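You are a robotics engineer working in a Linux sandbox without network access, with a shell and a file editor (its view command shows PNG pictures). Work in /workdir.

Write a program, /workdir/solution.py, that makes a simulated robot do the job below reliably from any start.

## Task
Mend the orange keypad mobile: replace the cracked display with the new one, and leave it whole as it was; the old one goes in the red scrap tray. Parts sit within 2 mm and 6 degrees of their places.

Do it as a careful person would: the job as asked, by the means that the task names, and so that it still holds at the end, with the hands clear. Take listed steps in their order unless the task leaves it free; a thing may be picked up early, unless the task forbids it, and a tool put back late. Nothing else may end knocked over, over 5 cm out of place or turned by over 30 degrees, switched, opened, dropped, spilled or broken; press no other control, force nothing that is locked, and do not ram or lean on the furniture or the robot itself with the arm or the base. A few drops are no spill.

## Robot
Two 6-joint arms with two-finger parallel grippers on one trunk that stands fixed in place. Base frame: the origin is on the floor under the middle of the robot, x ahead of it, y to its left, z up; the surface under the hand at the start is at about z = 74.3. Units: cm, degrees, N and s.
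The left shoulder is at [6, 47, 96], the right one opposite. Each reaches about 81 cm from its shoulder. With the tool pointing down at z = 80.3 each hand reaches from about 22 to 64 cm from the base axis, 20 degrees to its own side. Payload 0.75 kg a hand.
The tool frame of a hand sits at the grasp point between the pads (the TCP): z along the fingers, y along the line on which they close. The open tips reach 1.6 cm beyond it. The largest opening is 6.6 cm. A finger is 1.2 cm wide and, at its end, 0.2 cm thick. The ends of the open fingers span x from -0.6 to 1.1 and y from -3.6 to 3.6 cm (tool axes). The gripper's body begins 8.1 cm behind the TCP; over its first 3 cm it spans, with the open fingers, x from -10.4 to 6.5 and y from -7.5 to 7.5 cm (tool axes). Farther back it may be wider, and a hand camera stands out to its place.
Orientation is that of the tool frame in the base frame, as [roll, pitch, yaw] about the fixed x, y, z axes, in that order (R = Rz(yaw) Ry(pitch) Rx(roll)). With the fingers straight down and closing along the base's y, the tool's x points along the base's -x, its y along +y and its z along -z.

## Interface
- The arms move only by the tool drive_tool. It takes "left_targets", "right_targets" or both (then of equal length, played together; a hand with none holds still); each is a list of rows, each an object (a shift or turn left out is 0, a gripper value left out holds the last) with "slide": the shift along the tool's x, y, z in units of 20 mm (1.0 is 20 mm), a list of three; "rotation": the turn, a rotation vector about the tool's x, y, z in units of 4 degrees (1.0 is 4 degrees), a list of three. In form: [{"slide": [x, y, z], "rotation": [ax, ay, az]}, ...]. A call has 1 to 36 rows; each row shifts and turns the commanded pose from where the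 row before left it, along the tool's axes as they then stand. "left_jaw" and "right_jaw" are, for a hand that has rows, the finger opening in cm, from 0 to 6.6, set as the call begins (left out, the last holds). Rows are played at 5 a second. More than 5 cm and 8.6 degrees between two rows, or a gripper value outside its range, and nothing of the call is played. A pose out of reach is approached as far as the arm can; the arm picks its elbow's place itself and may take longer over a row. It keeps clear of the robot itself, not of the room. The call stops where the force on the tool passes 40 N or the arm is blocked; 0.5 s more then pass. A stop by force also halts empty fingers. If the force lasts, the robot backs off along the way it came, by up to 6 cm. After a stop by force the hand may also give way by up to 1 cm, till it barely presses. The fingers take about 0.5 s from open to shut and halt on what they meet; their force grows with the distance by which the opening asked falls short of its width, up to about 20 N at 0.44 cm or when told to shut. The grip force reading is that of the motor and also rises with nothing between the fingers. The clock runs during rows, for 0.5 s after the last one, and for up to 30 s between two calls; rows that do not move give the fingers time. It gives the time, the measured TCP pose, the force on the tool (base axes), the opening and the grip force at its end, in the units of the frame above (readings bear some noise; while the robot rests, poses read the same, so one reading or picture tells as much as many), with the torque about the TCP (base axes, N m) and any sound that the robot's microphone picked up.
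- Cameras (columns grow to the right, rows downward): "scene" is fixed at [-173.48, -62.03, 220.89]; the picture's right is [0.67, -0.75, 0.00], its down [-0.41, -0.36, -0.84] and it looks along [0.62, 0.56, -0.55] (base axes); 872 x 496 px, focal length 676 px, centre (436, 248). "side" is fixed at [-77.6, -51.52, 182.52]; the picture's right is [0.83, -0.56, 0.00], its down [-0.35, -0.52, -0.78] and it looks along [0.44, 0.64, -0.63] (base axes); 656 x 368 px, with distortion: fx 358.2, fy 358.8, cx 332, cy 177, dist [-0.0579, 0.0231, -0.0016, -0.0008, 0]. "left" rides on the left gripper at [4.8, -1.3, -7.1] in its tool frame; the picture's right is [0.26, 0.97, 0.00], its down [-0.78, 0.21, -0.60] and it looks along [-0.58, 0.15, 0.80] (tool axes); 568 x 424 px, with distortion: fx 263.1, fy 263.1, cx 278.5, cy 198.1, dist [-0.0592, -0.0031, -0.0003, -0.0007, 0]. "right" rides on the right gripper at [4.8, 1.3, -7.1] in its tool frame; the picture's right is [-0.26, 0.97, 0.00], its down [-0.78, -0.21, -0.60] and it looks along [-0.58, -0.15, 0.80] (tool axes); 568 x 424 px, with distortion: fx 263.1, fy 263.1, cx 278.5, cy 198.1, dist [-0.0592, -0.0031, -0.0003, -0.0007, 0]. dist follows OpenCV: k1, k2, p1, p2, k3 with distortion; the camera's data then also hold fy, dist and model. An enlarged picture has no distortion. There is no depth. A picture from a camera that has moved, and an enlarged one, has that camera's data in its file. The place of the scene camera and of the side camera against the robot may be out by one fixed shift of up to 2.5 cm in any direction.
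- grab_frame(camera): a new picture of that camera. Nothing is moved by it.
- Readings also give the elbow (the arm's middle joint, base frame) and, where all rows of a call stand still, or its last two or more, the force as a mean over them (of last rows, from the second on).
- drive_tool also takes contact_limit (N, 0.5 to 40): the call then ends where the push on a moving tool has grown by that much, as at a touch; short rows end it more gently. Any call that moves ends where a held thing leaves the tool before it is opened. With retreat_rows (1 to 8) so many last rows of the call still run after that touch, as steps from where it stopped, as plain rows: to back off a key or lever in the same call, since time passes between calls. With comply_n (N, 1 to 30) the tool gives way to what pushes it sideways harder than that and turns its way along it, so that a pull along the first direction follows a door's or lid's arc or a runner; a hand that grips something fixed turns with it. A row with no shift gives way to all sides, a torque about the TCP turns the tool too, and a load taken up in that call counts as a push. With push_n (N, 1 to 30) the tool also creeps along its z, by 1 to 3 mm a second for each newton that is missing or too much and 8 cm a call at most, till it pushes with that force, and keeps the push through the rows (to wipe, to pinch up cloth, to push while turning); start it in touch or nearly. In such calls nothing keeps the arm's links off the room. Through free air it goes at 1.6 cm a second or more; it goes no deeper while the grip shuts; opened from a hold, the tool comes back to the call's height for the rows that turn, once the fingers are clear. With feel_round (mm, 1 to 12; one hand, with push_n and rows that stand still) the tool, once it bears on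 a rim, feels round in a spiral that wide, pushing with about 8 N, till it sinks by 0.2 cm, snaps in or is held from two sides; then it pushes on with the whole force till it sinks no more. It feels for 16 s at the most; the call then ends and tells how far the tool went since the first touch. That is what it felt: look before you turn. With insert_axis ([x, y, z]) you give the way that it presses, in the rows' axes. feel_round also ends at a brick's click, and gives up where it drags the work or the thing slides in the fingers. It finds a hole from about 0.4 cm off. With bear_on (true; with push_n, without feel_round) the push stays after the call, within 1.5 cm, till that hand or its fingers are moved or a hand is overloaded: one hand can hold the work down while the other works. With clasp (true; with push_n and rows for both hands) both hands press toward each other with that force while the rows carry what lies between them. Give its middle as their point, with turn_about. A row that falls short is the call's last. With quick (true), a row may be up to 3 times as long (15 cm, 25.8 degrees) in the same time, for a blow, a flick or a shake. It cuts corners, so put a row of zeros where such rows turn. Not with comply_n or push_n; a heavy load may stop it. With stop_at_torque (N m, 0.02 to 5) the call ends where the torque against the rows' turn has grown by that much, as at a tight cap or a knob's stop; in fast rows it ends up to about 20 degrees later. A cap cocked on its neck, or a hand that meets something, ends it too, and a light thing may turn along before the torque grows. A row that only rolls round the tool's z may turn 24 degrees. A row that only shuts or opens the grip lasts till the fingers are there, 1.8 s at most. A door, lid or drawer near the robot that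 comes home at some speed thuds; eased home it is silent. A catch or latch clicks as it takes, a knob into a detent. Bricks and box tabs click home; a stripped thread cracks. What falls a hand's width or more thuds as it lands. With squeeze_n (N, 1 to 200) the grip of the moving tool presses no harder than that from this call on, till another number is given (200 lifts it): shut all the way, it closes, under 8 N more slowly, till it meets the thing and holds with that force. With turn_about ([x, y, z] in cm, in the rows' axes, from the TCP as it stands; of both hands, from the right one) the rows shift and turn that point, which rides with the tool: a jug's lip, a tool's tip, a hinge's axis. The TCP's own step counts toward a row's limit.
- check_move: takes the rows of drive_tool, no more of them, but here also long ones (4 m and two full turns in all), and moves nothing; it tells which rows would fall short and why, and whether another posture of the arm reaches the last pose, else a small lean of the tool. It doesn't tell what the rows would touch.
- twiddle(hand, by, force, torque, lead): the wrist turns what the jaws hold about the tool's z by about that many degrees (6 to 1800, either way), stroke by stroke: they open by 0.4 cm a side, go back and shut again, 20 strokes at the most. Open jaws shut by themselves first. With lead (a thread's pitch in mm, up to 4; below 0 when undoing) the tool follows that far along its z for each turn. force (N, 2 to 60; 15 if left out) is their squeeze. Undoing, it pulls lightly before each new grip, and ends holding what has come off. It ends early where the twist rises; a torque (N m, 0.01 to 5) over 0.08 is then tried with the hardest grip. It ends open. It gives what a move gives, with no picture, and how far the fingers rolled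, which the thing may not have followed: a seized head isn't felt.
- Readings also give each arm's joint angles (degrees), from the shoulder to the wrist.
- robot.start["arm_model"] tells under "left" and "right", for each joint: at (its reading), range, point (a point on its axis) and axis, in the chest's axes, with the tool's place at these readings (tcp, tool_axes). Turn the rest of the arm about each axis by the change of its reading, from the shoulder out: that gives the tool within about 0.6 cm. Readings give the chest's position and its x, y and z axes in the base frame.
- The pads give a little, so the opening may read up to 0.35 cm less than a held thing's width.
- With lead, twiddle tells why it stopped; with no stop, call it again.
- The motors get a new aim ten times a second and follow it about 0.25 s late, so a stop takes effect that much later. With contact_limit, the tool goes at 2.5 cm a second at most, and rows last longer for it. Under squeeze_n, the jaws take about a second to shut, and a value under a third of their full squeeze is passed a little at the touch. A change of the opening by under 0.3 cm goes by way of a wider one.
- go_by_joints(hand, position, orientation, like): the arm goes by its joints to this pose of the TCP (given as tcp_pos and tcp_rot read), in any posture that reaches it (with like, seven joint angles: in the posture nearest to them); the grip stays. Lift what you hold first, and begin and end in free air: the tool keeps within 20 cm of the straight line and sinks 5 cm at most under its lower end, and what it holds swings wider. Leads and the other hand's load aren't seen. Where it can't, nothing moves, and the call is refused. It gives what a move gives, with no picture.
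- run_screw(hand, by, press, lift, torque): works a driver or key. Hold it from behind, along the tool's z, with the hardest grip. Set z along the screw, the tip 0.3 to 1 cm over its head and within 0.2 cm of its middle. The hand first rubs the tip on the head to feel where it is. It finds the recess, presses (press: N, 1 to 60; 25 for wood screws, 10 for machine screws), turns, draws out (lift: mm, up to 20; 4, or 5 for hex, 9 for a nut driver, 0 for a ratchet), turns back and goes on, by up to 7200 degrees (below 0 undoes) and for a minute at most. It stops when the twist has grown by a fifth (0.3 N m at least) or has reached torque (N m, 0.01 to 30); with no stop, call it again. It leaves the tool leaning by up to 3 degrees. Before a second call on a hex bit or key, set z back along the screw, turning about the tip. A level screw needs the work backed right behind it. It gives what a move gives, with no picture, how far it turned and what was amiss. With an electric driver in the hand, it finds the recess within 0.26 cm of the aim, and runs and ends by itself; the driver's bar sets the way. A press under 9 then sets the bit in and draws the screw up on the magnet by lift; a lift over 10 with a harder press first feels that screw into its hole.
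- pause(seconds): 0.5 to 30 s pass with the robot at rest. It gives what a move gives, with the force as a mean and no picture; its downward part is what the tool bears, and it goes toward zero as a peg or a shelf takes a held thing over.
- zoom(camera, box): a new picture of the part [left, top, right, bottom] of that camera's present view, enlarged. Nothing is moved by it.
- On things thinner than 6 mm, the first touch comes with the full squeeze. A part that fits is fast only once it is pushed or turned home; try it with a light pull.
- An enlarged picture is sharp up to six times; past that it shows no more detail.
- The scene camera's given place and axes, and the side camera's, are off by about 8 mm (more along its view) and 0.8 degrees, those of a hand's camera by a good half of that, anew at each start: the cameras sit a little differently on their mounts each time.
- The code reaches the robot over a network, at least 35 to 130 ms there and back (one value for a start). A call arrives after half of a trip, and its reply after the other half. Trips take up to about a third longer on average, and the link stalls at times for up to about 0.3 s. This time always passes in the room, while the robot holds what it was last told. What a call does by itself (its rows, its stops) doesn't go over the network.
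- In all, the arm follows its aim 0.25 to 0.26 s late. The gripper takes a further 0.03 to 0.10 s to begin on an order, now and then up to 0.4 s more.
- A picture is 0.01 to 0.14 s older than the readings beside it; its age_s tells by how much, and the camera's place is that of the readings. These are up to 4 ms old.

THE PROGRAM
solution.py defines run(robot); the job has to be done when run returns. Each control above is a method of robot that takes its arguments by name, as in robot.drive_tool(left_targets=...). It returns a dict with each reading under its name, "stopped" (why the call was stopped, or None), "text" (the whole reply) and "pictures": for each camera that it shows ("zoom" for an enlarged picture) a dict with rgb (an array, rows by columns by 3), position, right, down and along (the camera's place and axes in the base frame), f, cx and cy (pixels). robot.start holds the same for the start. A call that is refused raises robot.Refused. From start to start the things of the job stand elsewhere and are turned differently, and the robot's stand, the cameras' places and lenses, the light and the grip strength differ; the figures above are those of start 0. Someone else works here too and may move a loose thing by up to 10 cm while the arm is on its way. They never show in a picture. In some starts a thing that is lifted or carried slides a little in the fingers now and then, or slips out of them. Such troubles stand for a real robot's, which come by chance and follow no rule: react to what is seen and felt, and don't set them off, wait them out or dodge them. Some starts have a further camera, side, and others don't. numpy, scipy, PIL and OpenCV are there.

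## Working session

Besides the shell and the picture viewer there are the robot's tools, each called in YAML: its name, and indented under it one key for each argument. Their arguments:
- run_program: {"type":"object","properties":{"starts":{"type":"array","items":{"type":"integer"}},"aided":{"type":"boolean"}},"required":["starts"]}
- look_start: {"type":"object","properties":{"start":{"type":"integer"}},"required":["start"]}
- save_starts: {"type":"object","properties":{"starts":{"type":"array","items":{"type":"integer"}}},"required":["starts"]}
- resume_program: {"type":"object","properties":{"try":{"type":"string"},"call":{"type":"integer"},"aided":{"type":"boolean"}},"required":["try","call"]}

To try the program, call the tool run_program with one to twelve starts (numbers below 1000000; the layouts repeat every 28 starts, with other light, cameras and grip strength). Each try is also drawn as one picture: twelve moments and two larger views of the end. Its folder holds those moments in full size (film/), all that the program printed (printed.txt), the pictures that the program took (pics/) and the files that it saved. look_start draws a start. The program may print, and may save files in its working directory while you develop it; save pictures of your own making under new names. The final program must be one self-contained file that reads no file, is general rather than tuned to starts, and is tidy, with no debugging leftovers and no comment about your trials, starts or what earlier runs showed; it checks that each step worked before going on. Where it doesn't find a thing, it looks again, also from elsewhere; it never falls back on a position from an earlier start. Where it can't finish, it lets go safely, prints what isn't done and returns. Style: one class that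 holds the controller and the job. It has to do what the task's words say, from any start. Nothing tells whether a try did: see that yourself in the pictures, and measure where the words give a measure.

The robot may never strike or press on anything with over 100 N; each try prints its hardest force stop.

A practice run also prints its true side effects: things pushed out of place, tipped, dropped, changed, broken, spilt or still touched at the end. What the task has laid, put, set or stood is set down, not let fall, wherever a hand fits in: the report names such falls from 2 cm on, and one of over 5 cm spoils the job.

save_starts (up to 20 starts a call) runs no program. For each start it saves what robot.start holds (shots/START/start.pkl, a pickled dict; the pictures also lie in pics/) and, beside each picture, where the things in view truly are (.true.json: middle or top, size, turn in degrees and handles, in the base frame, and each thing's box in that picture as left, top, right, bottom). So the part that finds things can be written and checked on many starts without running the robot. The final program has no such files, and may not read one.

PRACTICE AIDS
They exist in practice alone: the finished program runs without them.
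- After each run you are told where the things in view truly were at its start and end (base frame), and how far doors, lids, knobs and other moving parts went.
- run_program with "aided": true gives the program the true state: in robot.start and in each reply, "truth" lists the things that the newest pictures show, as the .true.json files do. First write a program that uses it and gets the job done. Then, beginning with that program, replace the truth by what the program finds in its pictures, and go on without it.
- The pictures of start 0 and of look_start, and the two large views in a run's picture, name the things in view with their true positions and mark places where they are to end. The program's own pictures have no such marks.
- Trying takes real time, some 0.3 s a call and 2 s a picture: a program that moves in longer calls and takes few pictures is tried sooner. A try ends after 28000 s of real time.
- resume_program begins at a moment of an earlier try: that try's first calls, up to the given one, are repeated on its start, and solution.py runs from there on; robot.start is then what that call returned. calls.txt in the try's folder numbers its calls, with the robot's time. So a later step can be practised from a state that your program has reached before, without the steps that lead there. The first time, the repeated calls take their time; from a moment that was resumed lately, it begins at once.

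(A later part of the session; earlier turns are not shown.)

View /workdir/m.png

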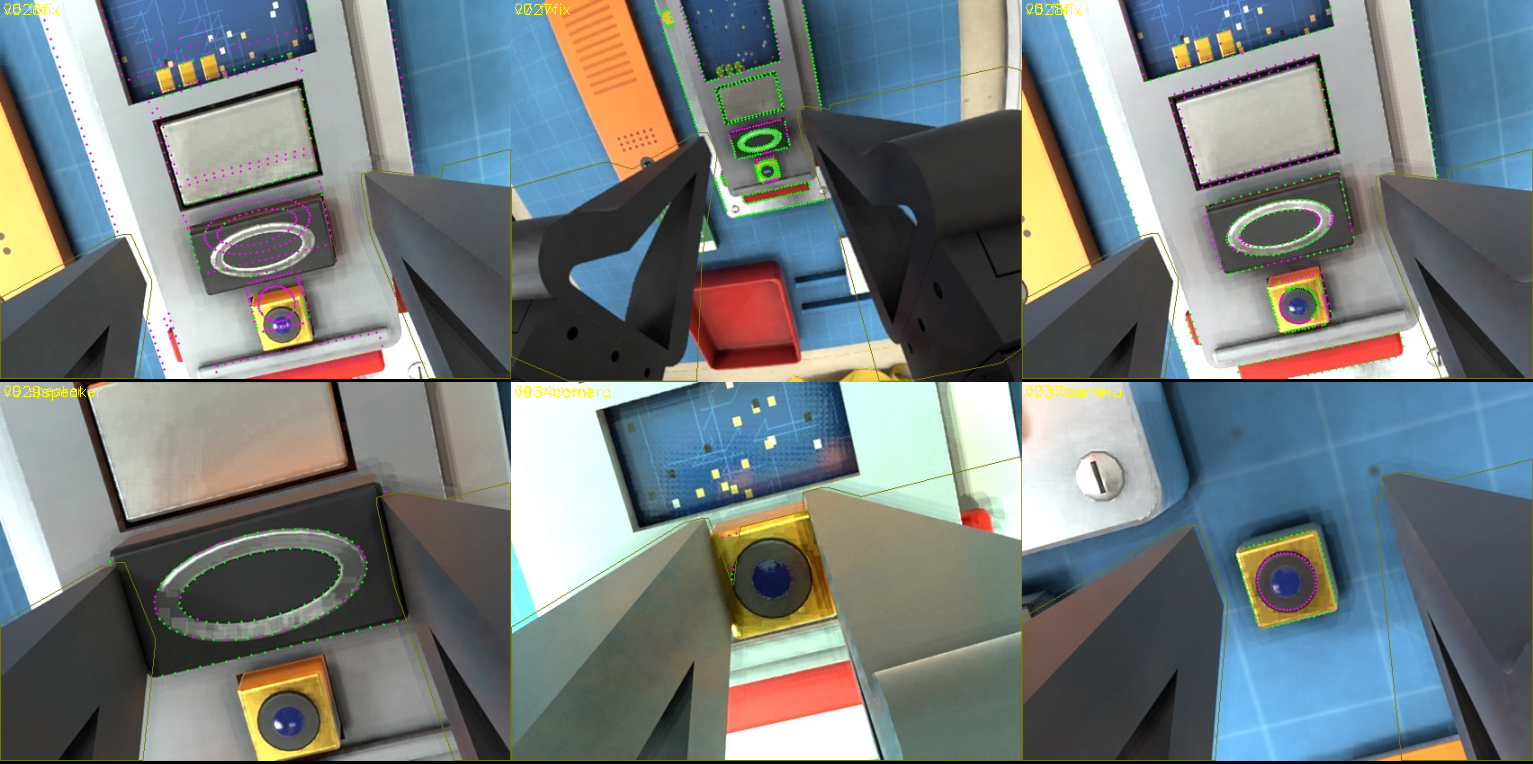

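```bash
cd /workdir && ls && wc -l src/* && cat src/1_base.py
```

```text
__pycache__
b.sh
build.sh
d7.pkl
dev
fing.py
fits7.pkl
lay.py
m.png
m2.png
mk.sh
mont.py
off.sh
pics
plot.py
rep.py
runs
shots
solution.py
src
start0
t.py
top.py
  618 src/1_base.py
  872 src/2_class.py
   85 src/dev.py
   38 src/off.py
    4 src/x_survey.py
 1617 total
"""Mends the keypad mobile: takes it apart, swaps the cracked display for the new one and closes it again.

Lengths are in cm, angles in degrees, poses are 4x4 matrices. The work is done in the jig's frame: its origin is the
middle of the jig's top, x points to the phone's camera end and z up. A part's origin is the middle of its foot.
"""
from types import SimpleNamespace as Record

import cv2
import numpy as np
from numpy.linalg import inv, norm
from scipy.fft import irfft2, rfft2
from scipy.spatial.transform import Rotation


# ---------------------------------------------------------------- poses

def pose(rotation=None, position=(0, 0, 0)):
    T = np.eye(4)
    T[:3, 3] = position
    if rotation is not None:
        T[:3, :3] = rotation
    return T


def rotation_by(vector):
    return cv2.Rodrigues(np.radians(np.asarray(vector, float)))[0]


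def shift(x=0.0, y=0.0, z=0.0):
    return pose(None, (x, y, z))


def turn(x=0.0, y=0.0, z=0.0):
    return pose(rotation_by((x, y, z)))


def apply(T, points):
    return np.asarray(points, float) @ np.swapaxes(T[..., :3, :3], -1, -2) + (T[..., None, :3, 3] if T.ndim > 2
                                                                              else T[:3, 3])


def twist(x):
    return pose(rotation_by(x[3:]), x[:3])


def untwist(T):
    return np.r_[T[:3, 3], np.degrees(Rotation.from_matrix(T[:3, :3]).as_rotvec())]


def gap(A, B):
    """Shift and turn from pose A to pose B, in the frame that both are given in."""
    return untwist(pose(B[:3, :3] @ A[:3, :3].T, B[:3, 3] - A[:3, 3]))


def between(A, B, share):
    step = gap(A, B) * share
    return pose(rotation_by(step[3:]) @ A[:3, :3], A[:3, 3] + step[:3])


def heading(T):
    return np.degrees(np.arctan2(T[1, 0], T[0, 0]))


def slope(T):
    return np.degrees(np.arccos(np.clip(T[2, 2], -1, 1)))


def levelled(T, z):
    return shift(T[0, 3], T[1, 3], z) @ turn(z=heading(T))


def unit(v):
    return v / np.maximum(norm(v, axis=-1, keepdims=True), 1e-9)


# ---------------------------------------------------------------- what the things look like

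# Each colour with the share by which its brightness varies.
COLOURS = {
    'mat': ((80, 130, 168), .25), 'wall': ((80, 115, 145), .4), 'metal': ((170, 165, 163), .35),
    'red': ((170, 38, 38), .3), 'orange': ((250, 125, 52), .15), 'stripe': ((205, 90, 38), .03),
    'black': ((42, 40, 42), .3), 'dark': ((80, 81, 82), .25), 'shade': ((58, 58, 60), .45),
    'grey': ((145, 145, 148), .12), 'yellow': ((250, 195, 50), .2), 'lens': ((80, 72, 62), .3),
    'white': ((215, 216, 210), .12), 'key': ((146, 149, 140), .05), 'sheet': ((145, 141, 130), .12),
    'green': ((76, 190, 98), .15), 'navy': ((45, 70, 108), .25), 'flex': ((215, 132, 50), .2),
    'gold': ((225, 210, 110), .2), 'cell': ((43, 97, 66), .2), 'pad': ((160, 125, 50), .3),
}
COLOUR_INDEX = {name: i for i, name in enumerate(COLOURS)}
RGB = np.array([rgb for rgb, _ in COLOURS.values()], np.float32)
SPREAD = np.array([spread for _, spread in COLOURS.values()], np.float32)


def contrast_tables():
    """For each pair of colours: the channel weights that best tell them apart, and how well they do."""
    weights, quality = np.zeros((len(RGB), len(RGB), 3), np.float32), np.zeros((len(RGB), len(RGB)))
    for i, a in enumerate(RGB):
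        for j, b in enumerate(RGB):
            if i != j:
                noise = 14 ** 2 * np.eye(3) + SPREAD[i] ** 2 * np.outer(a, a) + SPREAD[j] ** 2 * np.outer(b, b)
                w = np.linalg.solve(noise, a - b)
                quality[i, j] = np.sqrt(w @ (a - b))
                weights[i, j] = w / quality[i, j] ** 2
    return weights, quality


CONTRAST, CONTRAST_QUALITY = contrast_tables()


def block(colour, x, y, z, corner=0.05, bevel=0.0, edges='t', side=None):
    """A box. Its top (t) and bottom (b) outlines, short of its rounded corners, are looked for in pictures."""
    return Record(colour=colour, side=side or colour, lo=np.array([x[0], y[0], z[0]], float),
                  hi=np.array([x[1], y[1], z[1]], float), round=False, corner=corner, bevel=bevel, edges=edges)


def patch(colour, x, y, z, edges='t'):
    return block(colour, x, y, (z - 0.01, z + 0.003), 0.02, edges=edges)


def disc(colour, x, y, z, rx, ry=None, edges='t'):
    solid = patch(colour, (x - rx, x + rx), (y - (ry or rx), y + (ry or rx)), z, edges)
    solid.round = True
    return solid


def pair(near, far):
    return [(near, far), (-far, -near)]


def outline(solid, up, step):
    """Points along the top or bottom outline of a solid, each with its direction."""
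    middle, half = (solid.lo + solid.hi) / 2, (solid.hi - solid.lo) / 2
    middle[2] += up * (half[2] - solid.bevel)
    if solid.round:
        count = max(4, int(1.5 * np.pi * (half[0] + half[1]) / step))
        for a in np.linspace(0, 2 * np.pi, count, endpoint=False):
            yield middle + half * (np.cos(a), np.sin(a), 0), half * (-np.sin(a), np.cos(a), 0)
        return
    for axis in (0, 1):
        length = max(half[axis] - solid.corner - 0.04, 0)
        count = max(1, round(2 * length / step))
        along, across = np.eye(3)[axis], np.eye(3)[1 - axis]
        for t in ((np.arange(count) + 0.5) / count * 2 - 1) * length:
            for sign in (1, -1):
                yield middle + along * t + across * sign * (half[1 - axis] - solid.bevel), np.cross([0, 0, sign], across)


def shape(solids, step=0.2):
    edges = [(point, direction, up, solid.bevel, i) for i, solid in enumerate(solids)
             for up in (1 if face == 't' else -1 for face in solid.edges)
             for point, direction in outline(solid, up, step)]
    points, directions, ups, bevels, owners = map(np.array, zip(*edges))
    directions = unit(directions)
    lo, hi = np.array([s.lo for s in solids]), np.array([s.hi for s in solids])
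    return Record(lo=lo, hi=hi, round=np.array([s.round for s in solids]), low=lo.min(0), high=hi.max(0),
                  colour=np.array([[COLOUR_INDEX[s.colour], COLOUR_INDEX[s.side]] for s in solids]),
                  points=points, directions=directions, bevels=bevels, owners=owners,
                  outward=np.cross(directions, [0, 0, 1.0]) + ups[:, None] * [0, 0, 1.0])


def box_corners(lo, hi):
    return np.array([(x, y, z) for x in (lo[0], hi[0]) for y in (lo[1], hi[1]) for z in (lo[2], hi[2])])


def display(face, marks):
    return shape([block('white', (-2.6, 2.6), (-2.1, 2.1), (0, 0.54), edges='tb'),
                  patch(face, (-2.49, 2.49), (-1.99, 1.99), 0.55, '' if face == 'white' else 't'),
                  patch('flex', (-2.6, -0.8), (-1, 1), 0.56), patch('dark', (-1.28, -0.93), (-0.78, 0.78), 0.6)] + marks)


MAT = -2.0
JIG = shape(
    [block('mat', (-60, 60), (-60, 60), (MAT - 1, MAT), edges=''),
     block('wall', (-8.79, 8.79), (-3.79, 3.79), (MAT, -0.06), edges=''),
     block('metal', (-8.8, 8.8), (-3.8, 3.8), (-0.06, 0), 0.5), disc('yellow', -4, -3.3, 0.04, 0.39)]
    + [block('red', x, (-2.2, 2.2), (0, 0.7), 0.1, 0.08) for x in pair(6.63, 7.59)]
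    + [block('red', x, y, (0, 0.45), 0.1, 0.08) for x in pair(5.2, 6.2) for y in pair(2.7, 3.2)]
    # The phone's front shell and keypad, which stay in the jig.
    + [block('dark', (-6.6, 6.6), (-2.7, 2.7), (0.12, 0.3), 0.45, 0.08, 'b'),
       block('dark', (-6.6, -2.5), (-2.7, 2.7), (0.3, 0.9), 0.45),
       block('dark', (-2.5, 0.57), (-2.25, 2.25), (0.3, 0.9), edges=''),
       block('dark', (5.83, 6.6), (-2.7, 2.7), (0.3, 0.9), 0.45), patch('white', (-5.73, 0.3), (-2.12, 2.12), 0.9)]
    + [block('dark', (5, 6.1), y, (0.3, 0.9)) for y in pair(2.13, 2.7)]
    + [disc('key', -5.18 + 0.958 * i, y, 0.905, 0.3, 0.42) for i in range(6) for y in (-1.26, 0, 1.26)])
BOARD = shape(
    [block('navy', (-6.2, 6.2), (-2.35, 2.35), (0, 0.1)), block('metal', (0.33, 2.11), (-1.54, 1.54), (0.1, 0.42))]
    + [patch('pad', (-0.7, -0.28), (y - 0.14, y + 0.14), 0.14) for y in (-0.2, -0.7, -1.2)])
FRAME = shape(
    [block('grey', (-6.15, 6.15), y, (0.67, 1.13), 0) for y in pair(2.1, 2.7)]
    + [block('grey', x, (-2.25, 2.25), (0.67, 1.15), 0) for x in pair(5.9, 6.6)]
    + [block('grey', x, (-2.1, 2.1), (0.67, 1.15), side='shade')
       for x in ((-5.95, -5.53), (-0.15, 0.23), (2.21, 2.6), (4.17, 4.57), (5.83, 5.95))]
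    + [block('grey', x, y, (0.67, 1.15), side='shade')
       for x, half in (((-5.55, -0.1), 2.03), ((0.18, 2.25), 1.64), ((2.56, 4.2), 1.53), ((4.53, 5.87), 0.63))
       for y in pair(half, 2.12)]
    + [block('grey', x, (-2.7, 2.7), (0.57, 1.14), edges='') for x in pair(5.9, 6.45)]
    + [block('grey', (-2.45, 4.95), y, (0, 0.67), edges='b') for y in pair(2.4, 2.7)]
    + [block('grey', x, (-2.4, 2.4), (1.15, 1.42), edges='') for x in pair(6.0, 6.3)])
BATTERY = shape([block('cell', (-2.69, 2.67), (-2, 2), (0.3, 1.0), 0.1, 0.05),
                 patch('white', (1.65, 2.53), (-1.92, 1.92), 1.08)], 0.13)
SPEAKER = shape([block('dark', (-0.77, 0.77), (-1.52, 1.52), (0.3, 0.97), bevel=0.03),
                 disc('white', 0.01, 0, 1.07, 0.55, 1.17), disc('dark', 0.01, 0, 1.1, 0.35, 0.885)], 0.15)
CAMERA = shape([block('gold', (-0.61, 0.61), (-0.605, 0.605), (0.3, 0.97), side='shade'),
                disc('lens', 0, 0, 1.04, 0.42)], 0.08)
COVER = shape(
    [block('orange', (-6.6, 6.6), (-2.7, 2.7), (0.05, 0.9), 0.45, 0.08, 'tb'), disc('lens', 5.2, 0, 0.92, 0.55)]
    + [patch('stripe', (-5.29 + 0.54 * k, -5.07 + 0.54 * k), (-1.66, 1.66), 0.91) for k in range(10)]
    + [disc('lens', x, y, 0.9, 0.1, edges='') for x in (2.93, 3.35, 3.77) for y in np.arange(-2.5, 3) * 0.51])
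TRAY_FLOOR = 0.4
TRAY = shape([block('red', (-5.4, 5.4), (-4.4, 4.4), (0, TRAY_FLOOR), edges='')]
             + [block('red', x, (-4.7, 4.7), (0, 2.4), 1.0) for x in pair(5.2, 5.75)]
             + [block('red', (-5.7, 5.7), y, (0, 2.4), 1.0) for y in pair(4.2, 4.75)], 0.3)


def kind(title, form, seat=(0, 0, 0), rim=0.0, low=0.0, width=0.0, along=(0,), others=(), symmetry=360, clicks=0):
    """A thing of the job.

    rim: how far over its seat it rests when it misses it. low: the lowest that a fingertip goes over its foot.
    width, along: the grip across it and the places along it where the fingers have room in the phone.
    others: grips (x, y, turn, width) for outside the phone. clicks: how many catches hold once it is home.
    """
    grips = [(x, 0, 0, width, True) for x in along] + [(*grip, False) for grip in others]
    return Record(title=title, shape=form, seat=shift(*seat), rim=rim, low=low, grips=grips, symmetry=symmetry,
                  clicks=clicks)


OFF_CENTRE = [(x, 0, 0, 5.4) for x in (-1.5, 1.5, -3, 3, -4.5, 4.5)]
DISPLAY = dict(seat=(3.2, 0, 0.3), rim=0.6, low=0.04, width=4.2, along=(0, -0.6, 0.5, -1.2),
               others=[(1.2, 0, 0, 4.2)] + [(0, y, 90, 5.2) for y in (0, -1.2, 1.2)])
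KINDS = {
    'cover': kind('back cover', COVER, (0, 0, 1.5), 0.25, 0.27, 5.4, others=OFF_CENTRE, clicks=2),
    'battery': kind('battery', BATTERY, (-2.82, 0, 1), 0.5, 0.56, 4.0, (0, -0.8, 0.8), [(0, 0, 90, 5.36)]),
    'speaker': kind('speaker', SPEAKER, (3.38, 0, 1), 0.5, 0.54, 3.0, others=[(0, 0, 90, 1.54)], symmetry=180),
    'camera': kind('camera module', CAMERA, (5.2, 0, 1), 0.5, 0.54, 1.2, (-0.08,), [(0, 0, 90, 1.2)], symmetry=90),
    'frame': kind('middle frame', FRAME, (0, 0, 0.33), 0.7, 0.47, 5.4, others=OFF_CENTRE, clicks=1),
    'board': kind('main board', BOARD, (0, 0, 0.9), 0.4, 0.15, 3.08, (1.2,), [(1.22, 0, 90, 1.78)]),
    'old': kind('cracked display', display('sheet', []), **DISPLAY),
    'new': kind('new display', display('white', [disc('green', 1.3, 0.1, 0.56, 0.7)]), **DISPLAY),
    'tray': kind('scrap tray', TRAY, symmetry=180),
}
STACK = ['cover', 'battery', 'speaker', 'camera', 'frame', 'board']


# ---------------------------------------------------------------- pictures

def lens_of(shot):
    axes = np.array([shot['right'], shot['down'], shot['along']]).T
    return Record(f=np.array([shot['f'], shot.get('fy', shot['f'])]), c=np.array([shot['cx'], shot['cy']]) - 0.5,
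                  k=np.array(shot.get('dist', [0] * 5), float), size=np.array(shot['rgb'].shape[1::-1]),
                  given=pose(Rotation.from_matrix(axes).as_matrix(), shot['position']))


def bluish(rgb):
    return (rgb[..., 2] > 1.3 * rgb[..., 0]) & (rgb[..., 1] > 1.12 * rgb[..., 0]) & (rgb[..., 2] > 45)


def picture(shot, gain=(1, 1, 1)):
    """A picture, balanced so that the mat has its known colour; by the given gain where little mat shows."""
    pic = lens_of(shot)
    rgb = shot['rgb'].astype(np.float32)
    coarse = rgb[::3, ::3]
    mat = coarse[bluish(coarse)]
    pic.gain = RGB[COLOUR_INDEX['mat']] / np.median(mat, axis=0) if len(mat) > 300 else np.float32(gain)
    pic.rgb = rgb * pic.gain
    pic.hidden = np.zeros(rgb.shape[:2], np.uint8)
    return pic


def project(lens, X):
    z = np.maximum(X[..., 2], 1e-3)
    x, y, k = X[..., 0] / z, X[..., 1] / z, lens.k
    r2 = np.minimum(x * x + y * y, 3.0)
    radial = 1 + r2 * (k[0] + r2 * k[1])
    return np.stack([x * radial + 2 * k[2] * x * y + k[3] * (r2 + 2 * x * x),
                     y * radial + 2 * k[3] * x * y + k[2] * (r2 + 2 * y * y)], -1) * lens.f + lens.c


def rays(lens, uv):
    d = np.concatenate([(uv - lens.c) / lens.f, np.ones(uv.shape[:-1] + (1,))], -1)
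    for _ in range(6 if lens.k.any() else 0):
        d[..., :2] += (uv - project(lens, d)) / lens.f
    return d


def sample(image, uv):
    uv = uv.astype(np.float32)
    return cv2.remap(image, uv[..., 0], uv[..., 1], cv2.INTER_LINEAR, borderMode=cv2.BORDER_REPLICATE)


def in_view(pic, uv):
    at = np.clip(uv, 0, pic.size - 1).round().astype(int)
    return (uv > 4).all(-1) & (uv < pic.size - 5).all(-1) & (pic.hidden[at[..., 1], at[..., 0]] == 0)


def likeness(rgb, colour):
    """From 0 to 1: how well pixels match a colour (one index, or one for each pixel)."""
    mean = RGB[colour]
    length = norm(mean, axis=-1)
    scale = (rgb * mean).sum(-1) / length ** 2
    hue_error = norm(rgb - scale[..., None] * mean, axis=-1) / (7 + 0.05 * norm(rgb, axis=-1))
    brightness_error = (scale - 1) / (SPREAD[colour] * 0.6 + 0.08 + 12 / length)
    return (1 / (1 + ((hue_error ** 2 + brightness_error ** 2) / 3) ** 2)).astype(np.float32)


def cast(scene, directions):
    """First hits of camera rays on a scene of (shape, pose in the camera's frame): depth, colour, member, solid."""
    depth = np.full(len(directions), 1e6)
    colour, member, solid = (np.full(len(directions), -1) for _ in range(3))
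    for k, (form, T) in enumerate(scene):
        origin = (-T[:3, 3] @ T[:3, :3]).astype(np.float32)
        v = (directions @ T[:3, :3]).astype(np.float32)
        v[np.abs(v) < 1e-7] = 1e-7
        a, b = (form.low - origin) / v, (form.high - origin) / v
< truncated lines 343-365 >
... T if k in moving else T) for k, (form, T) in enumerate(scene)]


def visible_edges(pic, scene, moving):
    """The outline points of the scene's moving members that part two colours in this view."""
    X, direction, owner = [], [], []
    for k in moving:
        form, T = scene[k]
        points, along = apply(T, form.points), form.directions @ T[:3, :3].T
        side = unit(np.cross(along, points))
        side *= np.sign((side * (form.outward @ T[:3, :3].T)).sum(1))[:, None]
        X.append(points + side * form.bevels[:, None])
        direction.append(along)
        owner.append(np.c_[np.full(len(points), k), form.owners])
    X, direction, owner = np.vstack(X), np.vstack(direction), np.vstack(owner)
    uv = project(pic, X)
    ok = in_view(pic, uv) & (X[:, 2] > 2) & ((X[:, :2] ** 2).sum(1) < 2.4 * X[:, 2] ** 2)
    X, direction, owner, uv = X[ok], direction[ok], owner[ok], uv[ok]
    tangent = unit(project(pic, X + 0.01 * direction) - uv)
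    normal = np.c_[-tangent[:, 1], tangent[:, 0]]
    flanks = (uv[:, None] + normal[:, None] * [[-1.6], [1.6]]).reshape(-1, 2)
    depth, colour, member, solid = (a.reshape(-1, 2) for a in cast(scene, rays(pic, flanks)))
    own = (member == owner[:, :1]) & (solid == owner[:, 1:]) & (np.abs(depth - X[:, 2:]) < 0.5)
    ok = own.any(1) & ~(~own & (depth < X[:, 2:] - 0.25)).any(1) & (colour.min(1) >= 0)
    ok &= CONTRAST_QUALITY[colour[:, 1], colour[:, 0]] > 1.3
    return Record(X=X[ok], direction=direction[ok], uv=uv[ok], normal=normal[ok], tangent=tangent[ok],
                  weights=CONTRAST[colour[ok, 1], colour[ok, 0]])


def edge_offsets(pic, edges, reach):
    """For each expected edge point: how many pixels off the edge lies, whether it was found, and its contrast."""
    steps = np.arange(-reach - 2, reach + 2.01, 0.5)
    uv = edges.uv[:, None] + edges.normal[:, None] * steps[:, None]
    profile = sum(sample(pic.rgb, uv + edges.tangent[:, None] * s) for s in (-1, 0, 1)) / 3
    profile = (profile * edges.weights[:, None]).sum(2)
    rise = (profile[:, 8:] - profile[:, :-8]) * 0.3 + (profile[:, 6:-2] - profile[:, 2:-6]) * 0.7
    steps, inner = steps[5:-5], rise[:, 1:-1]
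    peak = (inner >= rise[:, :-2]) & (inner > rise[:, 2:]) & (inner > 0.16)
    score = np.where(peak, np.minimum(inner, 0.9) * np.exp(-0.7 * (steps / reach) ** 2), 0)
    best, i = score.argmax(1), np.arange(len(score))
    a, b, c = rise[i, best], rise[i, best + 1], rise[i, best + 2]
    return steps[best] + 0.25 * (a - c) / np.minimum(a - 2 * b + c, -1e-6), score[i, best] > 0, b


def edge_jacobian(pic, edges, T):
    """Pixels along each edge's normal for 1 cm or 1 degree of the frame T."""
    lever = edges.X - T[:3, 3]
    motions = [T[:3, i] for i in range(3)] + [np.cross(T[:3, i], lever) * np.pi / 180 for i in range(3)]
    return np.stack([((project(pic, edges.X + 1e-3 * m) - edges.uv) * edges.normal).sum(1) * 1e3 for m in motions], 1)


def refine(pic, scene, moving, start, sigma, reaches=(6, 4, 2)):
    """Fits the frame with which the scene's moving members go to the picture's edges, from start and within sigma."""
    prior = np.diag(1 / np.asarray(sigma, float) ** 2)
    fit = Record(T=start, share=0.0, count=0, covariance=inv(prior))
    for reach in reaches:
        edges = visible_edges(pic, moved(scene, moving, fit.T @ inv(start)), moving)
        if len(edges.X) < 8:
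            return Record(T=start, share=0.0, count=0, covariance=inv(prior))
        offsets, found, strength = edge_offsets(pic, edges, reach)
        J, so_far, x = edge_jacobian(pic, edges, fit.T), untwist(inv(start) @ fit.T), np.zeros(6)
        for scale in (reach, reach / 2, max(reach / 4, 0.6), max(reach / 5, 0.6)):
            w = found * np.minimum(strength, 0.7) / (1 + ((offsets - J @ x) / scale) ** 2) ** 2
            information = J.T @ (J * w[:, None]) + prior
            x = np.linalg.solve(information, J.T @ (w * offsets) - prior @ so_far)
        good = found & (np.abs(offsets - J @ x) < 1.0)
        fit = Record(T=fit.T @ twist(x), share=good.mean(), count=int(good.sum()), covariance=inv(information))
    return fit


def search(pic, scene, moving, start, span, turns=(0,)):
    """The shift (up to span along the frame's x and y) and turn about its z with the most contrast on the edges."""
    edges = visible_edges(pic, scene, moving)
    if len(edges.X) < 8:
        return start
    some = np.linspace(0, len(edges.X) - 1, min(len(edges.X), 260)).astype(int)
    points, directions = apply(inv(start), edges.X[some]), edges.direction[some] @ start[:3, :3]
    scale = pic.f[0] / np.median(edges.X[:, 2])
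    blur = float(np.clip(span * scale / 9, 1.2, 5.0))
    image, step = cv2.GaussianBlur(pic.rgb, (0, 0), blur * 0.6), blur * 1.2 / scale
    steps = np.arange(-np.ceil(span / step), np.ceil(span / step) + 1) * step
    shifts = np.stack(np.meshgrid(steps, steps, [0.0]), -1).reshape(-1, 3)
    best = (-np.inf, start)
    for angle in turns:
        R = rotation_by((0, 0, angle))
        turned = points @ R.T
        uv = project(pic, apply(start, turned[None] + shifts[:, None]))
        tangent = unit(project(pic, apply(start, turned + 0.01 * directions @ R.T)) - project(pic, apply(start, turned)))
        normal = np.c_[-tangent[:, 1], tangent[:, 0]] * blur
        rise = ((sample(image, uv + normal) - sample(image, uv - normal)) * edges.weights[some]).sum(2)
        score = np.clip(rise, -0.1, 0.5).mean(1)
        if score.max() > best[0]:
            best = (score.max(), start @ pose(R, shifts[score.argmax()]))
    return best[1]


def agreement(pic, scene, k):
    """How much better the picture's colours fit the scene with member k than without it, from -1 to 1."""
    form, T = scene[k]
    box = project(pic, apply(T, box_corners(form.low, form.high)))
    lo, hi = np.clip(box.min(0), 0, pic.size), np.clip(box.max(0), 0, pic.size)
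    uv = np.stack(np.meshgrid(*(np.linspace(a, b, 44) for a, b in zip(lo, hi))), -1).reshape(-1, 2)
    uv = uv[in_view(pic, uv)]
    directions = rays(pic, uv)
    depth, colour, _, _ = cast([scene[k]], directions)
    depth_behind, behind, _, _ = cast(scene[:k] + scene[k + 1:], directions)
    shows = (colour >= 0) & (depth < depth_behind + 0.3)
    if shows.sum() < 30:
        return 0.0
    rgb = sample(pic.rgb, uv[shows][None])[0]
    return float((likeness(rgb, colour[shows]) - likeness(rgb, behind[shows])).mean())


# ---------------------------------------------------------------- maps of the bench, seen from above

CELL = 0.25
MAP_ORIGIN = np.array([-36.0, -32.0])
MAP = np.stack(np.meshgrid(np.arange(-36, 36, CELL), np.arange(-32, 28, CELL), [0.0]), -1)[:, :, 0]


def cells(points):
    """Map rows and columns of points."""
    at = np.clip(((points[..., :2] - MAP_ORIGIN) / CELL).round().astype(int), 0, np.array(MAP.shape[1::-1]) - 1)
    return at[..., 1], at[..., 0]


def grown(image, margin):
    size = 2 * round(margin / CELL) + 1
    return cv2.dilate(image, cv2.getStructuringElement(cv2.MORPH_ELLIPSE, (size, size)))


def height_map(members):
    heights = np.full(MAP.shape[:2], MAT, np.float32)
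    solids = [apply(T, box_corners(lo, hi)) for form, T in members for lo, hi in zip(form.lo, form.hi)
              if hi[2] - lo[2] > 0.05]
    for corners in sorted(solids, key=lambda c: c[:, 2].max()):
        polygon = cv2.convexHull(((corners[:, :2] - MAP_ORIGIN) / CELL * 16).round().astype(np.int32))
        cv2.fillConvexPoly(heights, polygon, float(corners[:, 2].max()), shift=4)
    return heights


def stamp(form, angle):
    """The colour of a shape from straight above, turned by angle, on map cells round its origin (-1: none)."""
    reach = np.ceil(norm(form.high[:2]) / CELL)
    steps = np.arange(-reach, reach + 1) * CELL
    grid = np.stack(np.meshgrid(steps, steps, [500.0]), -1).reshape(-1, 3)
    from_above = shift(z=500) @ turn(x=180) @ turn(z=angle)
    return cast([(form, from_above)], grid * [1, -1, 1] / 500)[1].reshape(len(steps), -1)


def sightings(pic, view, scene, thing, levels):
    """Likely poses of a thing that is not part of the scene, best first. levels: (height, weight of each map cell)."""
    form, size = thing.shape, MAP.shape[:2]
    uv = np.stack(np.meshgrid(*(np.arange(0.5, n, 2) for n in pic.size)), -1)
    rgb = sample(pic.rgb, uv)
    explained = likeness(rgb, cast(scene, rays(pic, uv).reshape(-1, 3))[1].reshape(uv.shape[:2]))
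    colours = np.unique(form.colour[:, 0])
    gains = [(likeness(rgb, c) - explained) * in_view(pic, uv) for c in colours]
    spectra = []
    for z, _ in levels:
        X = apply(view, MAP + (0, 0, z + form.high[2] * 0.8))
        at = project(pic, X)
        seen = in_view(pic, at) & (X[..., 2] > 0.6 * norm(X, axis=-1))
        spectra.append(rfft2([sample(gain, (at - 0.5) / 2) * seen for gain in gains]))
    found = []
    for angle in range(0, thing.symmetry, 10):
        labels = stamp(form, angle)
        masks = rfft2(np.float32([labels == c for c in colours]) / np.float32((labels >= 0).sum()), size).conj()
        for (z, weight), spectrum in zip(levels, spectra):
            score = np.float32(np.roll(irfft2((spectrum * masks).sum(0), size), len(labels) // 2, (0, 1)) * weight)
            for _ in range(2):
                row, column = np.unravel_index(score.argmax(), size)
                found.append((score[row, column], shift(*MAP[row, column, :2], z) @ turn(z=angle)))
                cv2.circle(score, (int(column), int(row)), len(labels) // 2, 0, -1)
    found.sort(key=lambda entry: -entry[0])
    best = []
    for score, T in found:
        if score > max(0.15, 0.5 * found[0][0]) and all(norm(T[:2, 3] - other[:2, 3]) > 1.5 for other in best):
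            best.append(T)
    return best[:3]


# ---------------------------------------------------------------- the arm and its hand

TIP = shift(z=1.6)
# Joints: waist, upper arm from the vertical, elbow bend, forearm roll, wrist pitch, tool roll.
FRICTION = np.array([0.2, 0.95, 0.5, 0.35, 0.35, 0.25])


def about(axis, angle):
    """Rotation matrices about the y (1) or z (2) axis, for any array of angles."""
    c, s = np.cos(np.radians(angle)), np.sin(np.radians(angle))
    i, j = (axis + 1) % 3, (axis + 2) % 3
    R = np.zeros(np.shape(angle) + (3, 3))
    R[..., axis, axis], R[..., i, i], R[..., j, j], R[..., j, i], R[..., i, j] = 1, c, c, s, -s
    return R


def forward(arm, q):
    upper = about(2, q[0]) @ about(1, q[1])
    lower = upper @ about(1, q[2])
    tool = lower @ about(2, q[3]) @ about(1, q[4]) @ about(2, q[5])
    return pose(tool, arm.shoulder + arm.links @ [upper[:, 2], lower[:, 2], tool[:, 2]])


def inverse(arm, T):
    """Joints for one tool pose or an array of them; the elbow comes out straight where it is out of reach."""
    upper, lower, hand = arm.links
    x, y, z = np.moveaxis(T[..., :3, 3] - hand * T[..., :3, 2] - arm.shoulder, -1, 0)
    bend = np.arccos(np.clip((x * x + y * y + z * z - upper ** 2 - lower ** 2) / (2 * upper * lower), -1, 1))
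    lean = np.arctan2(np.hypot(x, y), z) - np.arctan2(lower * np.sin(bend), upper + lower * np.cos(bend))
    waist = np.arctan2(y, x)
    W = np.swapaxes(about(2, np.degrees(waist)) @ about(1, np.degrees(lean + bend)), -1, -2) @ T[..., :3, :3]
    return np.degrees(np.stack([waist, lean, bend, np.arctan2(W[..., 1, 2], W[..., 0, 2]),
                                np.arccos(np.clip(W[..., 2, 2], -1, 1)), np.arctan2(W[..., 2, 1], -W[..., 2, 0])], -1))


def sag(q):
    """By how much the joints must be told to stand higher than wanted, for the arm's own weight."""
    upper, lower = np.sin(np.radians([q[1], q[1] + q[2]]))
    return np.array([0, -0.88 * upper - 0.47 * lower, -0.47 * lower, 0, -0.1, 0])


def hand_pose(direction, lean):
    """Fingers down, the camera on the side that direction names, and the tips swung toward that side by lean."""
    return turn(z=direction) @ turn(y=-lean) @ turn(x=180)


def finger_points(opening):
    return np.array([(x, side * (opening / 2 + y), -d) for d in (0, 0.6, 1.2, 2, 3, 4.5) for side in (1, -1)
                     for x in np.linspace(-0.5 - 0.35 * d, 0.5 + 0.21 * d, 3) for y in (0.1 * d, 0.21 + 0.42 * d)])


HAND_BODY = np.array([(x, y, -9.7) for x in np.linspace(-10.4, 6.5, 7) for y in np.linspace(-7.5, 7.5, 7)])


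def finger_edges(opening):
    """Points and directions along the outline of the fingers' ends, in the fingertips' frame."""
    points, directions = [], []
    for side in (1, -1):
        for a, b in (((0.49, 0, 0), (-0.49, 0, 0)), ((1.12, 1.47, -3), (0.49, 0.21, 0)),
                     ((-0.49, 0, 0), (-1.55, 0.3, -3))):
            a, b = ((np.array(p) + (0, opening / 2, 0)) * (1, side, 1) for p in (a, b))
            points += [a + (b - a) * u for u in np.linspace(0.1, 0.9, 13)]
            directions += [unit(b - a) * side] * 13
    return np.array(points), np.array(directions)


def finger_mask(pic, mount, opening):
    waist = [(1.4, 1.9, -4.2), (1.4, 0.3, -4.2), (-1.95, 0.4, -4.2), (-1.95, 1.9, -4.2)]
    end = [(0.49, 0, 0), (-0.49, 0, 0), (0.49, 0.21, 0), (-0.49, 0.21, 0)]
    root = [(2.6, 0.2, -5.3), (2.6, 3.2, -5.3), (2.6, 0.2, -8), (2.6, 3.2, -8), (-3.3, 0.4, -8), (-3.3, 3.2, -8)]
    mask = np.zeros(pic.size[::-1], np.uint8)
    for side in (1, -1):
        for hull in (end + waist, waist + root):
            X = apply(inv(mount), (np.array(hull) + (0, opening / 2, 0)) * (1, side, 1))
            X[:, 2] = np.maximum(X[:, 2], 0.8)
            cv2.fillConvexPoly(mask, cv2.convexHull(np.clip(project(pic, X), -4000, 4000).round().astype(np.int32)), 1)
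    return cv2.dilate(mask, np.ones((9, 9), np.uint8))


def fit_mount(mount, shots):
    """The camera's place against the fingertips, from (picture, opening) pairs, and the share of edges that fit."""
    mount = mount.copy()
    weights = CONTRAST[COLOUR_INDEX['mat'], COLOUR_INDEX['black']]
    for reach in (45, 25, 12, 6, 3, 3):
        rows, offsets, view = [], [], inv(mount)
        for pic, opening in shots:
            points, directions = finger_edges(opening)
            X = apply(view, points)
            uv = project(pic, X)
            tangent = unit(project(pic, X + 0.01 * directions @ view[:3, :3].T) - uv)
            edges = Record(X=X, uv=uv, tangent=tangent, normal=np.c_[-tangent[:, 1], tangent[:, 0]],
                           weights=np.tile(weights, (len(X), 1)))
            offset, found, _ = edge_offsets(pic, edges, reach)
            found &= ((uv > 3) & (uv < pic.size - 4)).all(1)
            rows.append(edge_jacobian(pic, edges, view)[found, :3])
            offsets.append(offset[found])
        J, offsets, x = np.vstack(rows), np.concatenate(offsets), np.zeros(3)
        for scale in (reach, reach / 2, reach / 4, reach / 4):
            w = 1 / (1 + ((offsets - J @ x) / scale) ** 2) ** 2
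            x = np.linalg.solve(J.T @ (J * w[:, None]) + np.eye(3), J.T @ (w * offsets))
        mount[:3, 3] -= x
    return mount, np.sum(np.abs(offsets - J @ x) < 1.2) / (len(shots) * len(X))
```

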